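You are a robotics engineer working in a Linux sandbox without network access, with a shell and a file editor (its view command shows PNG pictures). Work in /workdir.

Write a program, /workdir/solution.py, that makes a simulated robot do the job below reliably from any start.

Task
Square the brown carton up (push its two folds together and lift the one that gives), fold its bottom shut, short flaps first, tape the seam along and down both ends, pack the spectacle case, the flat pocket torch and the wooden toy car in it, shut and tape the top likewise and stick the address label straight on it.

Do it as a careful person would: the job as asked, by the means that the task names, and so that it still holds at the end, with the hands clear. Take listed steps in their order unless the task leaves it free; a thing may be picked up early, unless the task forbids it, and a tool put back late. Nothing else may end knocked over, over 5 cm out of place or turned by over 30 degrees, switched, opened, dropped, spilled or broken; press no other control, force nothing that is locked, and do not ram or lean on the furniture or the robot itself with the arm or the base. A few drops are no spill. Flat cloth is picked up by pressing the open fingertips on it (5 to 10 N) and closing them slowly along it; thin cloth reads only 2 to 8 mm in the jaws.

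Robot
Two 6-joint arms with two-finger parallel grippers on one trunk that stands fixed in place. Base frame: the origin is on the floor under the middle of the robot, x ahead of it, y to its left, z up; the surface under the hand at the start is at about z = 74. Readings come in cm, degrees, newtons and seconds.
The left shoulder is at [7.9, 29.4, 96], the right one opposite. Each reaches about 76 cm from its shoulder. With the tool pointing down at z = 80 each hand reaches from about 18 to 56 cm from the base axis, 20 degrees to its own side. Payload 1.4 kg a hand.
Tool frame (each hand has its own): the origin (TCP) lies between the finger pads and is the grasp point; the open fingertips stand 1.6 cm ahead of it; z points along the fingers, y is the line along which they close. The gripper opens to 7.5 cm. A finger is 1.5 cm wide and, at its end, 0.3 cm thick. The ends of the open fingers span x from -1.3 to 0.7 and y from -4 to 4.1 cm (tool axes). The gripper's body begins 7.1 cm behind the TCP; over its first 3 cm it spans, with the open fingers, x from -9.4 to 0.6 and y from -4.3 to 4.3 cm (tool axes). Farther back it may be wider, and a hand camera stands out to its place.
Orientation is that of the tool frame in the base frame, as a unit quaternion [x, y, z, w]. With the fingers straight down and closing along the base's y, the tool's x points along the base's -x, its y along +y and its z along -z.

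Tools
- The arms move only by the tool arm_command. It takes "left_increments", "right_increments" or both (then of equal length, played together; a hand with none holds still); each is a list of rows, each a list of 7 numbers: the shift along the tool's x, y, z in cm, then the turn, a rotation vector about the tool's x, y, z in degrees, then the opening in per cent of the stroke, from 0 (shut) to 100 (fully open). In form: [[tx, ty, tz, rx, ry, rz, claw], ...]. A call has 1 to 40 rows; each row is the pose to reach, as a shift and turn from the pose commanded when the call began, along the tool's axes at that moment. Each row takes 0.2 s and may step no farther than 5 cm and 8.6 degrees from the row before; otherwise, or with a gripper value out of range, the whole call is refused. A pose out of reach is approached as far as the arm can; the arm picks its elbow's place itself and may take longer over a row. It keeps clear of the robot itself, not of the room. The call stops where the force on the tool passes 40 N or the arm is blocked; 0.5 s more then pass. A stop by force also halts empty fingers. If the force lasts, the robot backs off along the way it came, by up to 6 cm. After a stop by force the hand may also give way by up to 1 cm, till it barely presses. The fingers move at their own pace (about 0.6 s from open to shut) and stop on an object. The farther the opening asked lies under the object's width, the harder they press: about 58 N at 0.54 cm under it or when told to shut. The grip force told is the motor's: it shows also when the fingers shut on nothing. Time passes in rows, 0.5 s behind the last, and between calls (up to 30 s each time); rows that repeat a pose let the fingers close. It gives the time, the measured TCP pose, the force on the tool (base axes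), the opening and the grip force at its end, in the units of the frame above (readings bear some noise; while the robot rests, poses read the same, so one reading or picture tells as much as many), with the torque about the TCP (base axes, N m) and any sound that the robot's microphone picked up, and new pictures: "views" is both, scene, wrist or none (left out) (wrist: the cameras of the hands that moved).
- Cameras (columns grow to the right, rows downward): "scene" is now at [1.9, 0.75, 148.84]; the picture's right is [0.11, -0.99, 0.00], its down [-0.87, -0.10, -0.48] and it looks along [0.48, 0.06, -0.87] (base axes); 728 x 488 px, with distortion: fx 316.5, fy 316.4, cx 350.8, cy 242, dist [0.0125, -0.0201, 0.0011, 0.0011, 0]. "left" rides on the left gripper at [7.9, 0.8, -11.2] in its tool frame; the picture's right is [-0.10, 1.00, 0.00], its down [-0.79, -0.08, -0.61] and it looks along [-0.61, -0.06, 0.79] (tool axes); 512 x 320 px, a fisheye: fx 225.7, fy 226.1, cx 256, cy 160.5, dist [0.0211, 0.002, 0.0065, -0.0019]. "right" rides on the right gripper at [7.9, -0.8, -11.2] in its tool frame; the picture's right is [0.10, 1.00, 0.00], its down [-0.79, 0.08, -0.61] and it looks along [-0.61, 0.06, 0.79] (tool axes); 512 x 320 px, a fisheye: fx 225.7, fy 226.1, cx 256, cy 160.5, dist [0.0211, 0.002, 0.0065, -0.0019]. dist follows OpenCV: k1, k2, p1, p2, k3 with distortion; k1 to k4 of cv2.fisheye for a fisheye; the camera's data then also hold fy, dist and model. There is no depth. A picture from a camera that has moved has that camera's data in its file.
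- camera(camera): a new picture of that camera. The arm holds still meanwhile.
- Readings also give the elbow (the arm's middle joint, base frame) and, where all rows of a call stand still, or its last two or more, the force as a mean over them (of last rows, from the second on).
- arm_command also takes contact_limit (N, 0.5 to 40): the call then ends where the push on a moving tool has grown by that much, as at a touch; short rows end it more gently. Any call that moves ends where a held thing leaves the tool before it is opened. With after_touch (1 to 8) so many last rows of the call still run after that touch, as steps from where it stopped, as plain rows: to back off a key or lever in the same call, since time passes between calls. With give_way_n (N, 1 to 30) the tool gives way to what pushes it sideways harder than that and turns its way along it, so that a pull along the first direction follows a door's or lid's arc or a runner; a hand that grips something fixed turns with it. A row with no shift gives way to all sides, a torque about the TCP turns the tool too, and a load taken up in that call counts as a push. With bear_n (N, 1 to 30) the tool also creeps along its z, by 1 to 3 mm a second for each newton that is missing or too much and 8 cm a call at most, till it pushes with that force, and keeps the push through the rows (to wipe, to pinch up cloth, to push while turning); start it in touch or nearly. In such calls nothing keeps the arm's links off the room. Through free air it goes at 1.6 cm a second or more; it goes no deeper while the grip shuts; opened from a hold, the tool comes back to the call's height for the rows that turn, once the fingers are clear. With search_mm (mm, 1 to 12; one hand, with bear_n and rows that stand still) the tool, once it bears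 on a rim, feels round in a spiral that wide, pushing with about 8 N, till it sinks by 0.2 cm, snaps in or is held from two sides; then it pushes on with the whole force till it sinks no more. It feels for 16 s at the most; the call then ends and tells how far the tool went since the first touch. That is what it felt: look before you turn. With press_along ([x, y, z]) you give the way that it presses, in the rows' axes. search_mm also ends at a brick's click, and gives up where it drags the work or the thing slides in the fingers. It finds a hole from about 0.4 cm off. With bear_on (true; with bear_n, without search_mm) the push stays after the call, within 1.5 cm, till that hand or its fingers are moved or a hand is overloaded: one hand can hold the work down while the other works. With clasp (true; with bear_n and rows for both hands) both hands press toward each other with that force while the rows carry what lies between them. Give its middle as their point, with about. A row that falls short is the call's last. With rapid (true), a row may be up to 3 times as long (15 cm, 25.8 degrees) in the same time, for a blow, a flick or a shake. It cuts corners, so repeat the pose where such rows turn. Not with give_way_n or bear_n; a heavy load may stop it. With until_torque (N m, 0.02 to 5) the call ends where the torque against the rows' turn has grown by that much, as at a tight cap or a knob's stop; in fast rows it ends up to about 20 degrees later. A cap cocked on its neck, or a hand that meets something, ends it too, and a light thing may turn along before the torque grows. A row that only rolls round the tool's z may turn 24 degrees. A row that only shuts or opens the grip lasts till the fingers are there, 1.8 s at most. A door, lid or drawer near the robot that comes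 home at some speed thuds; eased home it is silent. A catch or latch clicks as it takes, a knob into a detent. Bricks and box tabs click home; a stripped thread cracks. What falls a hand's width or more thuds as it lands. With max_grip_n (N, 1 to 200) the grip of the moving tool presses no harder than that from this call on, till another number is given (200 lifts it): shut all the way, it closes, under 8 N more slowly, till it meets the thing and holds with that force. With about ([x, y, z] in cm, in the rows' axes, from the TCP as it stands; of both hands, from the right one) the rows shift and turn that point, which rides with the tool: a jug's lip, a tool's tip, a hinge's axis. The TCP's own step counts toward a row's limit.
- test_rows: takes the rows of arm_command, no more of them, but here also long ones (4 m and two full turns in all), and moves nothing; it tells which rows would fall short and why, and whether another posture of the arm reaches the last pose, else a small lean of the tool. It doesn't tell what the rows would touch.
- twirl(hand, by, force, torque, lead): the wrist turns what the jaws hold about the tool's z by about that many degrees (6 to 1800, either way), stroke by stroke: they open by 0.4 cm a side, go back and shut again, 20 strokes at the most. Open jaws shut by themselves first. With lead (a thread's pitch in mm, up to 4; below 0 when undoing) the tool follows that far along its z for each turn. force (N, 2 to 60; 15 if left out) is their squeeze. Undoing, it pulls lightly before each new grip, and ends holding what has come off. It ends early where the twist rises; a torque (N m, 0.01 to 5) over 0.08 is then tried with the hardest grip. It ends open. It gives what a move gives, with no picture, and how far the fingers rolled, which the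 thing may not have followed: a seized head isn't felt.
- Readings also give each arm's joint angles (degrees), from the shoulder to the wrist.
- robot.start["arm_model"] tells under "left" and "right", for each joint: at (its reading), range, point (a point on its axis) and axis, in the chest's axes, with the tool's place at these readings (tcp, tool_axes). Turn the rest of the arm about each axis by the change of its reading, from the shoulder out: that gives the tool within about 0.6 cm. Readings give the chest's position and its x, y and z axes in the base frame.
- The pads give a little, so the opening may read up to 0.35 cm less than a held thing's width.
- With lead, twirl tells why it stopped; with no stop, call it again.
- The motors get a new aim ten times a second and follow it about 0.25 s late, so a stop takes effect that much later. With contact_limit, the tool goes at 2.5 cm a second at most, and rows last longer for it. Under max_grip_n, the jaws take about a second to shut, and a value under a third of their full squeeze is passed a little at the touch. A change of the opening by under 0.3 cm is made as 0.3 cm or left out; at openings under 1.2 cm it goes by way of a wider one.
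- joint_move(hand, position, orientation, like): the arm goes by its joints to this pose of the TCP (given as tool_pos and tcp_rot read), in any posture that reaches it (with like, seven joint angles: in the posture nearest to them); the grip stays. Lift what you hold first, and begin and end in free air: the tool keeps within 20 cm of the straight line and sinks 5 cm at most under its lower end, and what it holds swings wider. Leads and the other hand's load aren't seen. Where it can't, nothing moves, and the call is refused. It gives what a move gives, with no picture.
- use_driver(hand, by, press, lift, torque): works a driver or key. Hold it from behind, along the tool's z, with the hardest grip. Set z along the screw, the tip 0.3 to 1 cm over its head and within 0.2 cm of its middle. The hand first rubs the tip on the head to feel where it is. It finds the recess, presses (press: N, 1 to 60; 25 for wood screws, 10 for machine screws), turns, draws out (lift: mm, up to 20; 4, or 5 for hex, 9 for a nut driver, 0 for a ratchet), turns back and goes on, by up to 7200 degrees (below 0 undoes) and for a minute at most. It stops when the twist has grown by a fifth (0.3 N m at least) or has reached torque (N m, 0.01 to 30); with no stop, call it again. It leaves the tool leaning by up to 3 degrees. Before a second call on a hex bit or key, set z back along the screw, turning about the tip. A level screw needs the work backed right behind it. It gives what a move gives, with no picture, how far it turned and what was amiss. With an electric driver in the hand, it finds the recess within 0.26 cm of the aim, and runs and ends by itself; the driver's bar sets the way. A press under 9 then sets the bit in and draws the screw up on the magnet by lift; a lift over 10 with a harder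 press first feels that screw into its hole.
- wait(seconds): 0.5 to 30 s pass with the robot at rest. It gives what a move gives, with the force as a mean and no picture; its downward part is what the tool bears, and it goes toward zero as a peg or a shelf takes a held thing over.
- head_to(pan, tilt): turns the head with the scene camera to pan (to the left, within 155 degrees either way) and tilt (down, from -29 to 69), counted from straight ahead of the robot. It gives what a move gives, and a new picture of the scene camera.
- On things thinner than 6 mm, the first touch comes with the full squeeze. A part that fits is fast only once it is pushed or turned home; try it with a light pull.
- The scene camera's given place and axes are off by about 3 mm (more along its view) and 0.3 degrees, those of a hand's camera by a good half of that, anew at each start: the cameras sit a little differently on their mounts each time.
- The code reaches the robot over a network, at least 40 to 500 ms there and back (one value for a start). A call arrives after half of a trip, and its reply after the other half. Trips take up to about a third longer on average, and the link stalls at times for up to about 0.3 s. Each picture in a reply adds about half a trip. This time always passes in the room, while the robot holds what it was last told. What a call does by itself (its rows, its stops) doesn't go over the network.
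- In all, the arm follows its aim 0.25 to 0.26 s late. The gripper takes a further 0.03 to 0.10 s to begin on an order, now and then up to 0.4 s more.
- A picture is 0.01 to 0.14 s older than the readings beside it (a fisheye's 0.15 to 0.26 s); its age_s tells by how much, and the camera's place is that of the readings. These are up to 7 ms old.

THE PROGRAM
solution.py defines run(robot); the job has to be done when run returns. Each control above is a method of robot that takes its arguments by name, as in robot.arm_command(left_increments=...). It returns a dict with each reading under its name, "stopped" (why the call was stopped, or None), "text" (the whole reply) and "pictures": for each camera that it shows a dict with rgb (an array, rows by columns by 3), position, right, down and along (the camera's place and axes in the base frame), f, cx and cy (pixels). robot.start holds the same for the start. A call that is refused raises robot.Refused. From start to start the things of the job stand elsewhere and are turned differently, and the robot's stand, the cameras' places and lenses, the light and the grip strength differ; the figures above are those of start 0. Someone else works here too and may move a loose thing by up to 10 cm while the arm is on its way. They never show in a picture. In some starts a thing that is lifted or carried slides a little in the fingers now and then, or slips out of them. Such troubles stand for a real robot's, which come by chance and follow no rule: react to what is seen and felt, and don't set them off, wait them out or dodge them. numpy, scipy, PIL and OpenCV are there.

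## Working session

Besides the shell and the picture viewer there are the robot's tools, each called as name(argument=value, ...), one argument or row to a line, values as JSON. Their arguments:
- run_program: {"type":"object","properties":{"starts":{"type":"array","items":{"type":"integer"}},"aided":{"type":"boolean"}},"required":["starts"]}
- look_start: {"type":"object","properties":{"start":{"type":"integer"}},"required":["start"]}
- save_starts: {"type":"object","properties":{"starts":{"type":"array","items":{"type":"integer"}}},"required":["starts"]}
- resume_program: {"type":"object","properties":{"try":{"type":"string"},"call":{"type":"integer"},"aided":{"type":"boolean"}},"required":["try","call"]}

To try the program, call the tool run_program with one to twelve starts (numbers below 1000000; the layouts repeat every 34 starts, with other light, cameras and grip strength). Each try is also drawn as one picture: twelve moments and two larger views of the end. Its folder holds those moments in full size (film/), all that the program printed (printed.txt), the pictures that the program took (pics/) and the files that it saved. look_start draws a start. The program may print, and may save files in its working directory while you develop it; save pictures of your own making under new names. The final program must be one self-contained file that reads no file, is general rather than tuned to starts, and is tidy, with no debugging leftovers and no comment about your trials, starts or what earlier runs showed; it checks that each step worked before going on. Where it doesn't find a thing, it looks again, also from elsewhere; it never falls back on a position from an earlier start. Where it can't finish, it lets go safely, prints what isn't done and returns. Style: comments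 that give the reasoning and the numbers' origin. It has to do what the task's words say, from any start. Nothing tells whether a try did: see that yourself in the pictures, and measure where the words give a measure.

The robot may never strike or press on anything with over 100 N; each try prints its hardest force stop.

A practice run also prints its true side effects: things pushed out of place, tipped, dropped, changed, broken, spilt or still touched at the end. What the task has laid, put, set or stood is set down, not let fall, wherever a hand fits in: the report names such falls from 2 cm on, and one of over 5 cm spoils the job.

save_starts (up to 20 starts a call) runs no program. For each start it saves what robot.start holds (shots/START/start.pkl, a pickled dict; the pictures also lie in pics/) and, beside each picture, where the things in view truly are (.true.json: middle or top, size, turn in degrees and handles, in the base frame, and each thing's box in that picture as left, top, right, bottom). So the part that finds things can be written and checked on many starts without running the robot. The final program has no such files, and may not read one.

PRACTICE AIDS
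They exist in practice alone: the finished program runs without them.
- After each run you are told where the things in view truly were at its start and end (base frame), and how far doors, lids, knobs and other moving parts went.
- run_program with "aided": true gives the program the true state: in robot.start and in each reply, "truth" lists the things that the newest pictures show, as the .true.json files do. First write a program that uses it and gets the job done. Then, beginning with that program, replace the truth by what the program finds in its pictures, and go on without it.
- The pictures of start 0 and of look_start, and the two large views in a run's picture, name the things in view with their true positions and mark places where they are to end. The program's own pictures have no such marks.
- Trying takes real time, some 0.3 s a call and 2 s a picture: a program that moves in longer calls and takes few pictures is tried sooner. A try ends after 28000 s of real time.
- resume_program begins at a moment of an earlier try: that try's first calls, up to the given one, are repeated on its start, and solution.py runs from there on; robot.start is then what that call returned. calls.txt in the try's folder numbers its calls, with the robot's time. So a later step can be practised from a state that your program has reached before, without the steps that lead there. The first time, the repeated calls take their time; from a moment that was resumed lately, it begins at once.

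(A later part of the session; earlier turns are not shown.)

```bash
cd /workdir && sed -n '/^def stand_plan/,/^def clasped/p' src/steps3.py | head -150; grep -n "Q_LO\s*,\s*Q_HI\|^Q_" src/geo.py; grep -h "hold the carton for the tape" runs/08[3-6]_start*/printed.txt | cut -c1-120
```

```text
def stand_plan(job, cartons, skip=()):
    """The flap bends outward as far as the hand must point down to take it, and keeps a third of that bend. For packing,
    that is room for the wrist.

    The lower finger keeps a centimetre more from the short flap beside it: rising under that, it would shear the tube flat.
    """
    start = cartons[0]

    def way(bend, along, slant, reach):
        grip = pinch(along, slant, -1, reach)
        held = [c.hinge(1, -bend * max(0.35, 1 - i / 3)) @ grip for i, c in enumerate(cartons)]
        level = pose((start.hinge(1, 0) @ grip)[:3, 3], held[0][:3, :3])
        # The tilted jaws have the lower finger farther out, and that is the one that must not miss the flap.
        return [shifted(level, (10.8 - reach) * start.axis), shifted(level, -2.5 * sin(bend) * start.axis), held[0]] + held

    beside = [Block(start.hinge(2) @ pose(FLAP / 2 * Z), (WIDTH, CARD + 2, FLAP + 2))]
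    work = [start.blocks() + beside] * 2 + [start.blocks(held=1) + beside] * 2 + [c.blocks(held=1) for c in cartons[1:]]
    return job.choose("left", way, [range(5, 36, 10), range(1, 8), range(-75, -29, 5), (6.2, 7)], work=work,
                      opening=[OPEN, OPEN, 4] + [1] * len(cartons), skip=["carton", *skip], enough=2.0,
                      cost=lambda bend, along, slant, reach: 0.02 * (bend if start.lower else 25 - min(bend, 25))
                      + 0.08 * max(0, bend - 25) + 0.03 * along + reach - 6.2)


@again_if_missed
def stand_up(job):
    """Takes the lying carton by its upper long flap and stands it on the bench. The left hand keeps hold."""
    if job.carton.axis[2] > 0.5:
        return
    cartons = carton_way(job, job.carton)
    plan = feasible(stand_plan(job, cartons), "stand the carton up")
    grasp_flap(job, "left", OPEN, plan.way[:3], 6 * (job.carton.lower is not None))
    try:
        job.move("left", *plan.way[4:], step=1.5, turn=4, hold=1)
    except Stopped:
        # It has come to lie or to stand somewhere on its way.
        job.blocks["carton"] += cartons[-1].hull()
        job.jaws("left", 3.5)
        job.back_off("left")
        job.park(*HANDS)
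        guesses = cartons[0], cartons[-1], cartons[-1].moved(yaw=-25), cartons[0].moved(yaw=25)
        if not job.carton.soft:
            see_which(job, *guesses)
        elif not any(job.see_carton(guess, 15) for guess in guesses):
            raise Failed("lost sight of the carton")
        raise Missed("the carton slips out of the fingers")
    # If the pinch is nearer to the flap's edge than meant, the hand now bears on the carton.
    job.move("left", shifted(job.aim["left"], max(0, (job.at("left") - job.aim["left"])[2, 3]) * Z))
    job.put_carton(cartons[-1].folded(1, -0.35 * plan.choice[0]))


LONG_FLAP = {"left": 1, "right": 3}  # the far one and the near one
TIPPED = 4  # a crease is stiffer than the carton is heavy, so one pinch holds it about so many degrees off upright
SPREAD = -38  # a long flap that is bent out so far springs back to about -17 degrees


def off_flap(job, hand, k):
    """Opens a pinch and leaves over the flap's edge."""
    job.jaws(hand, 3.5)
    job.move(hand, shifted(job.aim[hand], 5.5 * job.carton.hinge(k)[:3, 2]))


@again_if_missed
def take_long_flap(job, hand, cartons):
    """A hand takes its long flap from above, on its own half, with a grip that it can keep through these poses of the
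    carton. If the other hand holds its flap, it is taken to go along."""
    k, mate, cartons = LONG_FLAP[hand], other(hand), [job.carton] * 2 + cartons
    mates = job.pinching(mate) and job.shapes(mate, holding(job, mate, cartons))

    def way(*choice):
        held = [c.hinge(k) @ pinch(*choice) for c in cartons]
        return [shifted(held[0], 5 * Z)] + held[1:]

    plan = feasible(job.choose(hand, way, [(4, 6, 8), range(-75, 46, 15), (1, -1)], skip=["carton"], mates=mates,
                               opening=[OPEN] * 2 + [2] * (len(cartons) - 2), work=[c.blocks() for c in cartons],
                               cost=lambda along, slant, flip: 0.1 * (8 - along) + 0.01 * abs(slant + 15)), "take a long flap")
    grasp_flap(job, hand, OPEN, plan.way[:2])


def holding(job, hand, cartons, k=None):
    """The poses of a hand that keeps its pinch on a long flap through these poses of the carton."""
    k = k or LONG_FLAP[hand]
    return [carton.hinge(k) @ inv(job.carton.hinge(k)) @ job.aim[hand] for carton in cartons]


def take_both_flaps(job, cartons):
    """The left hand keeps the pinch that it has, if that will do."""
    if job.pinching("left") and job.rate("left", holding(job, "left", cartons), 1, ["carton"]) < 0:
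        take_long_flap(job, "right", cartons[:0])
        off_flap(job, "left", 1)
    for hand in HANDS:
        if not job.pinching(hand):
            take_long_flap(job, hand, cartons)


def lead_by_flaps(job, cartons, **options):
    job.glide(**{hand: holding(job, hand, cartons) for hand in HANDS}, step=1, **options)
    job.put_carton(cartons[-1])


def off_both_flaps(job):
    for hand, k in LONG_FLAP.items():
        off_flap(job, hand, k)
    job.park("left")


def steer(job, hand, shear=0, tilt=0):
    """Slides the held carton back to the bench: each pinch turns it by the few degrees that the hand is off."""
    seen = see_again(job, shear, tilt)
    goal = at_bench(job, seen, seen.shear)
    job.move(hand, goal.T @ inv(seen.T) @ job.aim[hand], step=1, turn=3)
    job.put_carton(goal)


def on_wall(carton, out, point, pitch, inward, roll):
    """The closed finger ends at that point of the wall that faces out. With inward at 90 degrees they would be square to it."""
    along = np.abs(cross(Z, out))
    R = frame(cos(inward) * (cos(pitch) * along - sin(pitch) * Z) - sin(inward) * out, x=-out) @ rot(Z, roll)
    return carton.T @ tip_at(point + out * (vec(LENGTH, WIDTH, 0) / 2 + 0.9), R)


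def squeezing(hand, T, push):
    return loaded(hand, T, (push, apply(T, TIP)))


def choose_clasp(job, way, rolls, cost, **rating):
    return job.choose_both(way, [range(0, 91, 15), (25, 30, 35, 45, 55, 65, 75), rolls], cost=cost, opening=0, enough=2.0, **rating)


def carry_clasped(job, ways, force):
    """Takes the carton between the finger ends along ways that begin and end clear of it. Tells whether it was still there.

    A stiff hand's push changes by all its size within the error of its place, so the squeeze is put right by its reading.
    """
    def inward(hand, i):
        return unit(apply(ways[other(hand)][i], TIP) - apply(ways[hand][i], TIP))

    def command(hand, i, push, nearer):
        return shifted(squeezing(hand, ways[hand][i], push * inward(hand, i)), nearer * inward(hand, i))

    def squeeze(*stages, hold=0):
        job.glide(**{h: [command(h, *stage) for stage in stages] for h in HANDS}, step=0.7, hold=hold)
        return -np.mean([job.force(h) @ inward(h, 1) for h in HANDS])

    for hand in HANDS:
        job.opening[hand] = 0
        job.travel(hand, ways[hand][0])
    if not still_there(job):
        return False
    give = np.mean([inward(h, 1) @ (apply(command(h, 1, force, 0), TIP) - apply(ways[h][1], TIP)) for h in HANDS]) / force
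    free, nearer, last = squeeze((1, 0, -1.3), hold=2), 0.0, len(ways["left"]) - 2
124:Q_LO, Q_HI = vec(-148, -88, -88, -88, -88, -118), vec(148, 118, 85, 88, 88, 118)
  plan -0.2 hold the carton for the tape (5, 27, -100, -90) l mate@3=1.1
  plan -1.2 hold the carton for the tape (7, 20, -110, -90) l mate@3=0.6
  plan -0.4 hold the carton for the tape (7, 27, -90, -45) l mate@3=0.9
  plan -0.5 hold the carton for the tape (7, 27, -90, -45) l mate@3=0.7
  plan -1.0 hold the carton for the tape (7, 27, -90, -45) l mate@3=0.2
  plan -0.3 hold the carton for the tape (7, 27, -90, -45) l mate@3=1.0
  plan -3.6 hold the carton for the tape (7, 20, -110, -45) l reach@0=-0.5
   taping: found no way to hold the carton for the tape
  plan -0.3 hold the carton for the tape (7, 42, -100, -90) l mate@4=0.2
  plan -0.7 hold the carton for the tape (7, 35, -90, -45) l mate@3=0.0
```

```bash
cd /workdir; ls; wc -l src/*.py; cat tools/b2; ls runs | tail -20
```

```text
__pycache__
build
last
pics
py
runs
shots
show
solution.py
src
start0
tools
view
   352 src/arms.py
    38 src/base0.py
   138 src/dbg.py
   135 src/dev.py
    22 src/e1.py
    39 src/e10.py
    50 src/e11.py
    48 src/e12.py
    58 src/e13.py
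    36 src/e14.py
    45 src/e15.py
    53 src/e16.py
    57 src/e17.py
    50 src/e18.py
    47 src/e19.py
    12 src/e2.py
    54 src/e20.py
    38 src/e21.py
    47 src/e22.py
    64 src/e23.py
    59 src/e24.py
    49 src/e25.py
    40 src/e26.py
    29 src/e3.py
     4 src/e30.py
     8 src/e31.py
     5 src/e32.py
     5 src/e33.py
     6 src/e34.py
    25 src/e35.py
    20 src/e4.py
     3 src/e40.py
     9 src/e41.py
    34 src/e42.py
     3 src/e43.py
     8 src/e44.py
     4 src/e45.py
     3 src/e46.py
    12 src/e47.py
     5 src/e48.py
    26 src/e5.py
     6 src/e50.py
    29 src/e6.py
    17 src/e7.py
    21 src/e8.py
    30 src/e9.py
   236 src/geo.py
     9 src/head.py
   183 src/model.py
   266 src/see.py
   206 src/steps1.py
   279 src/steps2.py
   624 src/steps3.py
   526 src/steps4.py
   235 src/steps5.py
   168 src/steps6.py
    88 src/steps7.py
    34 src/x.py
  4697 total
#!/usr/bin/env python3
# tools/b2 RUN [starts]: only troubles, compactly
import sys,glob,re
for d in sorted(glob.glob(f'/workdir/runs/{sys.argv[1]}_start*'),key=lambda d:int(d.split('start')[1])):
    n=d.split('start')[1]
    if sys.argv[2:] and n not in sys.argv[2:]: continue
    L=open(d+'/printed.txt').read().split('\n'); out=[]; last=''
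    for i,l in enumerate(L):
        m=re.match(r'(?:== \S+ |  !! margin |)#?(\d+) ',l.replace('  !! margin ','#')) 
        if m: last=m.group(1)
        if l.startswith('Trouble'): out.append(re.sub(r'[;(].*|a move was ','',l[9:])[:60]+' '+re.sub(r":\d+|['\[\] ]",'',L[i+1].replace('   at ','')).replace(',','>')[:90])
        elif l.startswith('   taping:'): out.append(f'#{last} '+l.strip()[:60])
        elif l.startswith(('Not done','The carton is','Traceback')): out.append(l[:60])
        elif 'leant on' in l: out.append('#'+last+' '+re.search(r'the \w+ [\w ]+? leant on[^|]*',l).group(0).replace('leant on something, up to','leant')[:50].strip())
        elif l.startswith('  plan') and float(l.split()[1])<-1: out.append(f'#{last}'+l[:100])
    ded=[]
    for o in out:
        k=re.sub(r'[-\d.]+','',o)
        if ded and ded[-1][0]==k: ded[-1][2]+=1
        else: ded.append([k,o,1])
    print(f'-- {n} (L{int(n)%34})')
    for k,o,c in (ded if len(ded)<12 else ded[:9]+ded[-2:]): print('  ',o,f'x{c}' if c>1 else '')
084_start148
084_start150
084_start151
084_start152
084_start153
084_start154
084_start168
085_start150
086_start140
086_start144
086_start145
086_start148
086_start150
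086_start152
086_start168
086_start188
086_start189
086_start190
086_start194
086_start199
```

```bash
cd /workdir; cat src/steps4.py
```

```text
# ---------------------------------------------------------------- shutting an end
KEPT = 0.57  # the share of a bend that a crease keeps if it has lasted 10 s
BENT = 66  # from about 74 degrees on, a finger under a long flap would meet the end wall


def iron(p, azimuth, steeper=0):
    """Finger ends at p, pointing down so far that the fingers' slanted edge lies level for 11 cm behind them."""
    return pointing(p, 54 + steeper, azimuth, 180)


@again_if_missed
def bend_short_flap(job, k):
    """Takes a short flap by its edge and bends it in as far as the hand fits between the long flaps.

    A push could not begin this: the finger ends slide on the flaps from about 8 degrees on, and the soft tube shears away.
    """
    carton = job.carton

    def way(last, *choice):
        held = [carton.hinge(k, share * last) @ pinch(*choice, reach=7.2) for share in (0, 0.3, 0.55, 0.8, 1)]
        return [shifted(held[0], 4.5 * Z)] + held

    plan = feasible(job.choose("right", way, [(55, 50, 45), (-3, -1.5, 0, 1.5, 3), range(-50, 51, 10), (1, -1)], enough=2.0,
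                               opening=[OPEN] * 2 + [0.4] * 4, skip=["carton"], work=[carton.but(shear=90).blocks(held=k)] * 6,
                               cost=lambda last, along, slant, flip: 0.1 * (55 - last) + 0.004 * abs(slant)), "bend a short flap")
    grasp_flap(job, "right", OPEN, plan.way[:2])
    job.move("right", *plan.way[2:], step=1.2, turn=4)
    job.call("wait", seconds=10)
    job.move("right", *plan.way[4:2:-1], step=1.2, turn=5)
    job.put_carton(carton.folded(k, KEPT * plan.choice[0]))
    off_flap(job, "right", k)


@again_if_missed
def iron_short_flap(job, k, last):
    """Presses straight down on the bent flap's edge, which needs no second hand. Down between the walls, the
    flap squares the tube. The finger ends point to the right flap's crease, so that one can be pressed past level."""
    carton, first = job.carton.but(shear=90), job.carton.upper[k]
    # The flap's angle, how far the finger ends are past its edge and over it, and the force.
    stages = [(first, 3.8, 2.5, 0), (first, 3.8, -0.4, 0), (50, 3.5, -0.4, 3), (70, 2.8, -0.4, 5), (88, 2.2 + k, -0.4, 6)]
    tips = [carton.on_flap(k, angle, FLAP) + past * carton.seam + up * Z for angle, past, up, _ in stages]
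    tips.append(carton.on_flap(k, last, 6.2) if k == 0 else tips[-1])

    def way(swing, steeper):
        return [iron(p, bearing(carton.seam) + swing, steeper * share) for p, share in zip(tips, (0, 0, 0, 0, 0.3, 1))]

    plan = feasible(job.choose("right", way, [(0, -8, 8), (5, 10) if k else (12, 18)], opening=0, skip=["carton"],
                               work=[carton.blocks(held=k)] * 6, cost=lambda swing, _: 0.05 * abs(swing)), "press a short flap")
    arrive(job, "right", 0, plan.way)
    job.move("right", *[loaded("right", job.ahead("right", T), (-stage[3] * Z, apply(T, TIP)))
                        for T, stage in zip(plan.way[1:], stages[1:] + stages[-1:])], step=1.2)
    job.call("wait", seconds=10)
    job.move("right", *plan.way[4::-1], step=1.5)
    job.put_carton(carton.folded(k, KEPT * last))


def off_the_end(carton, T):
    """The way out of a pinch on a long flap. The wrist rises, for it is close to its limit and to the robot's stand."""
    return turned(drawn_back(T, 5.5), carton.across, 12, apply(T, -4 * Z))


@again_if_missed
def pinch_long_flap(job, k):
    """Takes a long flap near its left end, with the fingers along its crease. The near one has been spread by a
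    guessed angle, so the jaws come wider."""
    carton, toward, wide = (job.carton, 1, 5.5) if k == 1 else (job.carton, -1, OPEN)

    def way(along, slant):
        held = [carton.hinge(k, angle) @ pinch(along * toward, -slant * toward, -toward, 6.3) for angle in (carton.upper[k], 30, 62, 78)]
        return [shifted(held[0], 4.5 * carton.hinge(k)[:3, 2]), *held, off_the_end(carton, held[-1])]

    shut = carton.folded(0, 90).folded(2, 90)
    work = [shut.blocks()] * 2 + [shut.blocks(held=k)] * 2 + [[]] * 2
    plan = job.choose("left", way, [(9.0, 9.4), (90, 86, 82, 76, 70, 60)], opening=[wide - 0.5] * 2 + [1] * 4, skip=["carton"],
                      work=work, mates=[job.body("right")] * 6, enough=2.0,
                      cost=lambda along, slant: along - 9.0 + (0.2 if k == 1 else 0.05) * (90 - slant))
    grasp_flap(job, "left", wide, feasible(plan, "take a long flap by its end").way[:2])


def folding(job, k, *angles):
    """The left hand's poses for these angles of the long flap that it holds."""
    return holding(job, "left", [job.carton.folded(k, angle) for angle in angles], k)


def fold_long_flap(job, k, angle):
    angles = np.linspace(job.carton.upper[k], angle, 2 + int(abs(angle - job.carton.upper[k]) / 8))
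    job.move("left", *folding(job, k, *angles[1:]), step=1.2, turn=4)
    job.put_carton(job.carton.folded(k, angle))


def spread_near_flap(job):
    """The right hand bends its flap out of the way and leaves it."""
    *out, back = holding(job, "right", [job.carton.folded(3, SPREAD * share) for share in (0.6, 1, 0.45)])
    job.move("right", *out, step=1.2, turn=5, hold=8)
    job.move("right", back, step=1.2, turn=5)
    job.put_carton(job.carton.folded(3, 0.45 * SPREAD))
    off_flap(job, "right", 3)


def hold_short_flaps(job):
    """Lays the slanted edge of the right hand's fingers across both short flaps and presses them level.

    Left as they spring back, they would jam the first long flap.
    """
    carton = job.carton
    level = carton.middle + (HEIGHT / 2 - 0.1) * Z

    def way(swing, lean, aside):
        edge = level - aside * carton.across
        forward = heading(bearing(carton.seam) + swing)
        T = turned(iron(edge + 5.6 * forward, bearing(forward)), carton.seam, lean, edge)
        # The left flap stands higher, and the heel of the fingers must not come down in front of its edge.
        return [shifted(T, up * Z - back * forward) for up, back in ((11, 2), (5.5, 2), (3.7, 0), (0, 0))]

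    work = [carton.blocks()] + [carton.folded(0, 120).folded(2, 120).folded(1, a).blocks() for a in (0, 0, 20)]
    plan = feasible(job.choose("right", way, [(0, 8, 16, 24), (0, 10, 20), (0, 1, 2, 3)], opening=0, skip=["carton"], work=work,
                               mates=job.shapes("left", folding(job, 1, 32) * 4), cost=lambda swing, lean, aside: 0.02 * (swing + lean)),
                    "hold the short flaps")
    job.opening["right"] = 0
    job.travel("right", plan.way[0])
    *down, low = [job.ahead("right", T) for T in plan.way[1:]]
    job.move("right", *down, loaded("right", low, (-7 * Z, level)), step=1.2, hold=2)
    return plan.way[0]


def bend_long_flap(job, k):
    """The left hand bends the flap that it holds till the crease has given, and leaves it where it will rest."""
    fold_long_flap(job, k, BENT)
    job.call("wait", seconds=10)
    fold_long_flap(job, k, KEPT * BENT - 2)
    job.jaws("left", 3.5)
    job.move("left", off_the_end(job.carton, job.aim["left"]), step=1.2, turn=3)
    job.park("left")
    see_again(job)


@again_if_missed
def iron_long_flaps(job):
    """Presses the bent long flaps level by their edges, or they would stay too far apart for two fingers to shut them.
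    The wrist rolls far enough for that only with the hand slantwise across the seam."""
    to_bench(job, 5, 15)
    job.park("left")
    carton = job.carton
    bent = [k for k in (1, 3) if carton.upper[k] > 20]
    angles = np.linspace(min(carton.upper[k] for k in bent), 78, 5)
    cartons = [carton.but(upper=tuple(max(a, angle) if k in bent else a for k, a in enumerate(carton.upper)))
               for angle in (angles[0], *angles, 90)]
    edges = [np.array([c.on_flap(k, c.upper[k], FLAP) for k in bent]) for c in cartons]
    middles = [vec(*e.mean(0)[:2], e[:, 2].max()) + (i == 0) * 2.5 * Z for i, e in enumerate(edges)]

    def way(along, swing):
        forward = heading(bearing(carton.across) + swing)
        return [iron(p + along * carton.seam + 5.3 * forward, bearing(forward)) for p in middles]

    upright = [block for block in carton.folded(1, 90).blocks() if 3 not in bent and block.T[2, 3] > middles[-1][2] + 2.5]
    plan = feasible(job.choose("right", way, [(0, 3, 5, -3), range(30, 61, 5)], opening=0, skip=["carton"], enough=2.0,
                               work=[carton.blocks()] + [upright] * 6,
                               cost=lambda along, swing: 0.03 * abs(along) + 0.03 * (swing - 30) * len(bent)), "press a long flap")
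    arrive(job, "right", 0, plan.way)
    job.move("right", *[job.ahead("right", T) for T in plan.way[1:-1]], step=1.2)
    felt = job.feel(["right"], -Z, 9, 0.4, 4)["right"]
    if TRACE: print("   ironed", plan.choice, "%.1f" % (felt - apply(plan.way[-1], TIP))[2], job.force("right").round())
    if TRACE > 1: see(job)
    job.call("wait", seconds=10)
    job.move("right", *plan.way[-2::-1], step=1.5)
    for k in bent:
        job.put_carton(job.carton.folded(k, KEPT * 88))
    see_again(job)


def flap_left_up(job):
    """If the far long flap stands up, the dark inside is in view. If the near one does, it juts out beyond the carton's end."""
    carton, sight = see_again(job), job.look()
    body, card = sight.draw(carton.panels()) > 0, sight.mask("card")
    inside = sight.draw([prism(carton.T @ pose(2.2 * Y), oblong(6.5, 3.4), *[HEIGHT / 2 + CARD] * 2)]) > 0
    inside &= ~sight.behind(job.body("left"), 0.2)
    dark = sight.light < np.percentile(sight.light[card & body], 80) - 1.0
    beyond = sight.draw([apply(carton.hinge(3, 48), [[x, 0, z] for x in (0, LENGTH / 2) for z in (0, FLAP)])]) > 0
    beyond &= ~grown(body, 4) & ~job.printed(sight)
    if TRACE: print("   dark", (dark & inside).sum(), inside.sum(), "jut", (card & beyond).sum(), beyond.sum())
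    # The edge of the dark hand may take up 40 of the pixels.
    return (dark & inside).sum() > 40 + 0.2 * inside.sum() or (card & beyond).sum() > 0.4 * beyond.sum()


def seam_gapes(job):
    """A shut seam is a fifth darker than the card at the most."""
    sight = job.look()
    sharp = sight.dark_line(job.carton.T @ pose([5, 0, HEIGHT / 2 + CARD]), 8, 4, sight.mask("card"))[1]
    if TRACE: print("   gape %.2f" % sharp)
    return sharp > 0.45


def see_long_flaps(job):
    """Looks for the carton after work on its folded long flaps, which may be at rest, hooked open or held by tape."""
    states = [job.carton.upper, (88, 50, 88, 50), (88, 50, 88, 25), (88, 25, 88, 50), None]
    if not any(job.see_carton(job.carton.but(upper=upper)) for upper in states):
        raise Failed("lost sight of the carton")


def flaps_ahead(job):
    """The carton with its long flaps' angles, as the left hand's camera sees it along the seam.

    The fingers may be nearly 3 cm and 8 degrees from their reading. That camera shares their error, which the head cannot.
    """
    sight, carton, tip = job.look("left"), job.carton, job.tip("left")
    score = np.where(sight.mask("card"), 1, -1.0 * (sight.light > -1.2))

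    def seen(far, near, aside, up, *turn):
        T = pose(tip, from_rotvec(turn)) @ shifted(carton.T, aside * carton.across + up * Z - tip)
        return carton.but(T=T, upper=(88, far, 88, near))

    def fit(starts, loose):
        return sight.fit(score, lambda *p: seen(*p).panels(), starts, (loose, loose, 1.2, 0.7, 2, 2, 3))

    found = fit([(a, a, aside, up, 0, 0, 0) for a in (52, 88) for aside in range(-3, 4) for up in (-1, 0, 1)], 3)[0]
    found, share, against = fit([(*pair, *found[2:]) for pair in itertools.product((28, 40, 52, 70, 88), repeat=2)], 6)
    if TRACE: print("   ahead", len(LOG) - 1, found, "%.2f %.2f" % (share, against))
    return seen(*found) if share > 0.6 and against < 0.1 else carton.but(upper=carton.upper or (90,) * 4)


@again_if_missed
def press_long_flaps(job):
    """Presses the long flaps down with a finger on each, near their left ends, and stays there."""
    for _ in range(3):
        carton = job.carton
        shut = carton.but(upper=None)
        spot = carton.middle + (HEIGHT / 2 + CARD) * Z - 7 * carton.seam
        plan = feasible(job.choose("left", lambda pitch: [pointing(spot + up * Z, pitch, bearing(carton.seam)) for up in (7.5, 0)],
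                                   [(25, 35, 45, 55)], cost=lambda pitch: 0.02 * abs(pitch - 38), opening=OPEN, skip=["carton"],
                                   work=[carton.blocks(), shut.blocks()]), "press the long flaps")
        arrive(job, "left", OPEN, plan.way)
        job.settle({"left": plan.way[0]}, turn=True)
        seen = flaps_ahead(job)
        if TRACE: mark("hover")
        if min(seen.upper) < 33:
            # So steep a flap would pass the push on to the carton.
            job.put_carton(carton.but(upper=tuple(max(angle, 22) for angle in seen.upper)))
            raise Failed("a long flap has opened again")
        top = apply(seen.T, [-7, 0, HEIGHT / 2 + CARD])
        aside = FLAP / 2 * (sin(seen.upper[3]) - sin(seen.upper[1])) * carton.across
        high, low = (job.ahead("left", shifted(T, top + aside - spot)) for T in plan.way)
        job.move("left", high, hold=1)
        job.move("left", low, loaded("left", low, (-16 * Z, top)), step=1, hold=2)
        # Nearer to the seam the fingers have more lever on the flaps.
        job.opening["left"] = 3.5
        job.move("left", loaded("left", shifted(low, -aside), (-14 * Z, top)), hold=4)
        job.put_carton(shut)
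        if TRACE: print("   over the top %.1f" % (job.tip("left")[2] - top[2]))
        if min(seen.upper) > 75 or not flap_left_up(job) and job.tip("left")[2] < top[2] + 2 and not seam_gapes(job):
            return
        # A finger that has gone between the flaps must not hook them.
        job.jaws("left", 2.2)
        job.move("left", low, high, step=1.5)
        job.put_carton(job.carton.but(upper=seen.upper))
        see_long_flaps(job)
    raise Failed("the long flaps do not go down")


def shut_far_flap(job):
    take_long_flap(job, "right", [job.carton.folded(3, SPREAD), at_bench(job, job.carton, 90)])
    steer(job, "right")
    pinch_long_flap(job, 1)
    spread_near_flap(job)
    steer(job, "left")
    if job.carton.upper[1] > 0:
        fold_long_flap(job, 1, 0)
    above = hold_short_flaps(job)
    fold_long_flap(job, 1, 32)
    job.move("right", above, step=2)
    job.put_carton(job.carton.folded(0, 88).folded(2, 88))
    job.park("right")
    bend_long_flap(job, 1)


def shut_near_flap(job):
    to_bench(job, 3.5, 10)
    job.park("right")
    pinch_long_flap(job, 3)
    steer(job, "left")
    bend_long_flap(job, 3)


def shut_end(job):
    """Short flaps, then long flaps, as far as they are not folded yet. A flap that has been level rests at 50 degrees."""
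    ready_gun(job)
    to_bench(job, 2.5, 6)
    job.park("left")
    # The goods leave room for a flap to go 16 degrees past level.
    for k, last in ((0, 106 if job.packed else 115), (2, 88)):
        if job.carton.upper[k] < 20:
            bend_short_flap(job, k)
            see_again(job, 8)
        if job.carton.upper[k] < 48:
            iron_short_flap(job, k, last)
            see_again(job)
    for k, step in ((1, shut_far_flap), (3, shut_near_flap)):
        if job.carton.upper[k] < 28:
            step(job)
        if job.carton.upper[k] < 48:
            iron_long_flaps(job)


# ---------------------------------------------------------------- taping
END = LENGTH / 2 + CARD + ROLLER  # from the carton's middle to the roller on an end wall
TAIL = 4.8  # the tape goes about so far down the ends on the leaflet
WALL_SWERVE = 0.45  # on the left end, the play in the wrist lets the roller go so much farther from the robot than it reads


class Seam:
    """The roller's place is given by how far it is along the seam, from the middle toward the left end, and how high
    over the top. The gun hangs nose down and leans back by so many degrees."""

    def __init__(self, carton):
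        self.top, self.way = carton.middle + (HEIGHT / 2 + CARD) * Z, -carton.seam
        self.across, self.grip = carton.across, TAPING_GRIP
        self.line = self.aside = 0.0  # across the seam: where the roller should read, and where it is told to go for that

    def hand(self, along, height, lean, forward=0.0, down=0.0):
        """The command for that pose of the gun, with these pushes (N) at the roller."""
        nose = self.way * sin(lean) - Z * cos(lean)
        G = pose(self.top + along * self.way + self.aside * self.across + height * Z, frame(cross(Z, self.way), x=nose))
        return loaded("right", G @ self.grip, (forward * self.way - down * Z, G[:3, 3]), (GUN_WEIGHT * Z, apply(G, GUN_MIDDLE)))

    def roller(self, job):
        p = (job.at("right") @ inv(self.grip))[:3, 3] - self.top
        return p @ self.way, p[2], p @ self.across

    def go(self, job, *stages, step=0.6, **options):
        """As the gun leans, the soft wrist lets the roller stray by up to 2 cm, so each move steers it back to its line."""
        self.aside = np.clip(self.aside + np.clip(0.8 * (self.line - self.roller(job)[2]), -1.5, 1.5), -4, 4)
        job.move("right", *[self.hand(*stage) for stage in stages], step=step, turn=3, **options)
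        return self.roller(job)[:2]

    def centre(self, job, height):
        """Tape sticks only with the roller within 1.5 cm of the seam, which is about how far it strays from its reading.
        So the head compares the roller's black near end, 2.4 cm from its middle, with the seam ahead of it."""
        sight, here = job.look(), pose(self.top + self.roller(job)[0] * self.way, frame(Z, x=self.way))
        end, black = sight.dark_line(here @ pose([1, 2.4, height]), 9, 2, ~sight.mask("blue"))
        seam, sharp = sight.dark_line(here @ pose(7 * X), 8, 4, sight.mask("card"))
        if TRACE: print("   centre %.1f %.2f %.1f %.2f" % (end, black, seam, sharp))
        if black > 0.2:
            self.line = np.clip(self.roller(job)[2] + end - (seam if sharp > 0.06 else 0), -2.5, 2.5)


def pin_plan(job, seam, lean):
    """The left finger ends on the far long flap, clear of the gun's way over the left half."""
    run = [(1, ROLLER, -10), (5, ROLLER, -25), (8, ROLLER, lean), (END + 2.5, ROLLER, lean), (END + 2, -TAIL, lean),
           (END + 5, -TAIL, lean + 20)]
    mates = job.shapes("right", [seam.hand(*stage) for stage in run])
    carton = job.carton

    def way(along, *slope):
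        return [pointing(seam.top + along * seam.way + 6 * carton.across, *slope)] * len(run)

    def cost(along, pitch, azimuth, roll):
        return 0.003 * abs(roll) + 0.05 * abs(along - 3) + 0.06 * (42 - pitch)

    return feasible(job.choose("left", way, [(0, 3, 5, 7), (20, 27, 35, 42), range(-120, -59, 10), (0, -45, 45, -90, 90)], cost,
                               opening=0, skip=["carton"], work=[carton.blocks()] * len(run), mates=mates),
                    "hold the carton for the tape")


def begin_strip(job, seam):
    """Up the right end and along half of the seam.

    The head cannot see that end. This tells whether it sounded right there: tape rips where a strip begins and as it
    is laid, and it snaps where a strip ends.
    """
    go = partial(seam.go, job)
    job.travel("right", seam.hand(-10, ROLLER + 2.5, 4), 0.6)
    seam.centre(job, seam.roller(job)[1])
    go((-END - 4, ROLLER + 2, 0), (-END - 6, -1, 4), (-END - 6, -TAIL, 8), step=1.5)
    since, middle = len(job.heard), seam.line
    # The wrist gives 1.4 cm a newton along the seam, so a push finds the wall wherever it exactly is.
    wall = go((-END, -TAIL, 8, 3), step=1, hold=2)[0]
    for push, aside in ((4.5, 0), (6, 0), (6, -0.8), (6, 0.8), (7, 0)):
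        seam.line = middle + aside
        wall = go((wall, -TAIL, 8, push), hold=2)[0]
        go((wall, -TAIL + 1.8, 8, push), hold=1)
        whole = "rip" in job.heard[since:]
        if TRACE: print("   wall", len(LOG) - 1, push, aside, whole)
        if whole:
            break
        go((wall, -TAIL + 1.8, 8, 0), (wall, -TAIL, 8, 0), step=1)
    since = len(job.heard)
    go((wall, -2, 8, push))
    for height in np.arange(-1.6, 5.5, 0.4):
        if go((wall, height, 8, 4))[0] > wall + 1.5:
            break
    else:
        raise Stopped("the roller does not get over the carton's edge")
    # The strip ends if the roller goes on for more than about 3 cm round the edge without pressing.
    level = go((wall + 1.8, height, 8, 0, 5), hold=2)[1]
    level = go((wall + 4, level, 6, 0, 5))[1]
    seam.centre(job, ROLLER)
    level = go((-4, level, -3, 0, 5))[1]
    whole = whole and "snap" not in job.heard[since:]
    level = go((1, level, -10, 0, 5))[1]
    # The gun lies up to 3 cm farther forward or back in the fingers than meant, which shows in the top's height.
    seam.grip = pose((ROLLER - level) * X) @ seam.grip
    job.load["right"] = filled(gun_blocks(inv(seam.grip)))
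    return whole


def shift_hold(job, seam, lean):
    """Half the seam holds the flaps, so the left hand can make way."""
    pin = pin_plan(job, seam, lean).way[0]
    job.move("left", shifted(job.at("left"), 2 * Z + 2 * seam.way), shifted(job.at("left"), 5 * Z + 6 * seam.way))
    job.opening["left"] = 0
    job.travel("left", shifted(pin, 3 * Z))
    job.press("left", pin, -15 * Z)


def round_the_edge(job, seam, lean):
    """Rolls on till the roller sinks. Gives its reading along the seam there, and the one for the top's height."""
    go, level = partial(seam.go, job), ROLLER
    # The wrist's play changes with the lean, so the gun takes the lean for the end wall while it still feels the top.
    for along, tilt in ((4, -24), (6, -38), (7.5, lean), (8.7, lean)):
        level = go((along, level, tilt, 0, 5))[1]
    for along in np.arange(END - 3, END + 4.5, 0.8):
        end, height = go((along, level, lean, 0, 5.5), step=0.4)
        if height < level - 1.1:
            return end, level - ROLLER
    raise Stopped("the roller does not get to the carton's edge")


def end_strip(job, seam, lean):
    """Along the rest of the seam and down the left end, where the blade cuts the tape as the gun is tilted up."""
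    go = partial(seam.go, job)
    seam.centre(job, ROLLER)
    end, under = round_the_edge(job, seam, lean)
    seam.line = middle = seam.line - WALL_SWERVE
    # A roller that came back less than 1.2 cm under the top would ride up on the edge again. If it does, it comes lower.
    under -= max(0, go((end + 0.3, under - 1.2, lean))[1] - under + 1.2)
    end = go((end, under - 1.2, lean), (end - 2.5, under - 1.2, lean, -3), hold=2)[0]
    for push, aside in ((4, 0), (6, 0), (6, -0.9), (6, 0.9)):
        seam.line = middle + aside
        if go((end, under - 1.1, lean, -push - 0.5), hold=2)[1] > under + 0.5:
            if TRACE: print("   rides up", len(LOG) - 1)
            under -= 0.8
            go((end, under + 2, lean, 0, 4), (end + 1.5, under + 2, lean, 0, 4), (end + 1.5, under - 1.2, lean), hold=1)
            go((end, under - 1.2, lean, -3), hold=2)
        since = len(job.heard)
        go((end, under - TAIL + 0.2, lean, -push))
        if TRACE: print("   end", len(LOG) - 1, push, aside, job.heard[since:])
        if "rip" in job.heard[since:] or aside > 0:
            break
        go((end, under - TAIL, lean), (end, under - 1.1, lean), step=1)
    since = len(job.heard)
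    for tilt in range(lean + 8, lean + 27, 6):
        go((end, under - TAIL + 0.2, tilt, -3.5))
        if "snap" in job.heard[since:]:
            break
    go((end + 6, under - TAIL, tilt), (end + 6, 6, tilt / 2), step=1.5)


def draw_tape(job):
    """Lays one strip. On the left end the gun leans as far back as the wrist allows, which keeps the blade off the wall."""
    seam = Seam(job.carton)
    whole = begin_strip(job, seam)
    stages = [(8, ROLLER), (END, -1), (END, -TAIL)]
    lean = next((a for a in (-52, -49, -46) if all(solve("right", seam.hand(*s, a, -2.5))[1] > 3 for s in stages)), -44)
    shift_hold(job, seam, lean)
    end_strip(job, seam, lean)
    return whole


def tape_shows(job):
    """Whether the head sees tape on every centimetre of the seam and of the first 3 cm down the left end."""
    carton, sight = job.carton, job.look()
    top = carton.middle + (HEIGHT / 2 + CARD) * Z
    spots = [top + along * carton.seam for along in range(-10, 11)]
    spots += [top - (LENGTH / 2 + CARD) * carton.seam - down * Z for down in (0, 1, 2, 3)]
    px = sight.project([[p + aside * carton.across for aside in (-1, 0, 1)] for p in spots]).round().astype(int)
    return bool(sight.mask("tape")[px[..., 1], px[..., 0]].any(1).all())


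@again_if_missed
@again_if_lost
def tape_once(job, name):
    """If the roller goes astray, the gun has slid in the fingers, and the next try takes it afresh."""
    def grip(gun):
        if room_for_taping_grip(job, gun) < -1:
            raise Missed("cannot reach the tape gun")
        return TAPING_GRIP

    ready_gun(job)
    slide_to(job, taping_place(job), 2.2, 4)
    take_gun(job, grip)
    carton, since = job.carton, len(job.heard)
    try:
        press_long_flaps(job)
        if differ(job.carton.T, carton.T, 3.5, 7):
            raise Failed("the carton has been pushed away")
        whole = draw_tape(job)
    except Failed as trouble:
        if TRACE: print("   taping:", trouble)
        if job.carton.upper is None and job.heard[since:].count("rip") < 5:
            job.put_carton(job.carton.but(upper=carton.upper))
        if isinstance(trouble, Slipped):
            raise
        whole = False
        along, height, _ = Seam(carton).roller(job)
        if room(job.body("right"), job.blocks["carton"]) < 3:
            job.move("right", shifted(job.at("right"), 5 * Z + (-2 if along > 0 > height else 3) * carton.seam), step=1.5)
    if room(job.body("left"), job.blocks["carton"]) < 3:
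        job.move("left", shifted(drawn_back(job.at("left"), 1.5), 4 * Z), step=1.2)
    if not whole:
        job.park("left")
    set_down(job, "right")
    return whole


def tape_seam(job):
    """Tapes the folded end while the left hand holds it shut, and goes over it again if the strip has a gap."""
    for _ in range(4):
        if job.carton.upper and min(job.carton.upper) < 40:
            iron_long_flaps(job)
        whole = tape_once(job, "tape gun")
        job.park("left")
        see_long_flaps(job)
        if whole and tape_shows(job):
            return
    raise Failed("the tape does not cover the seam")
```

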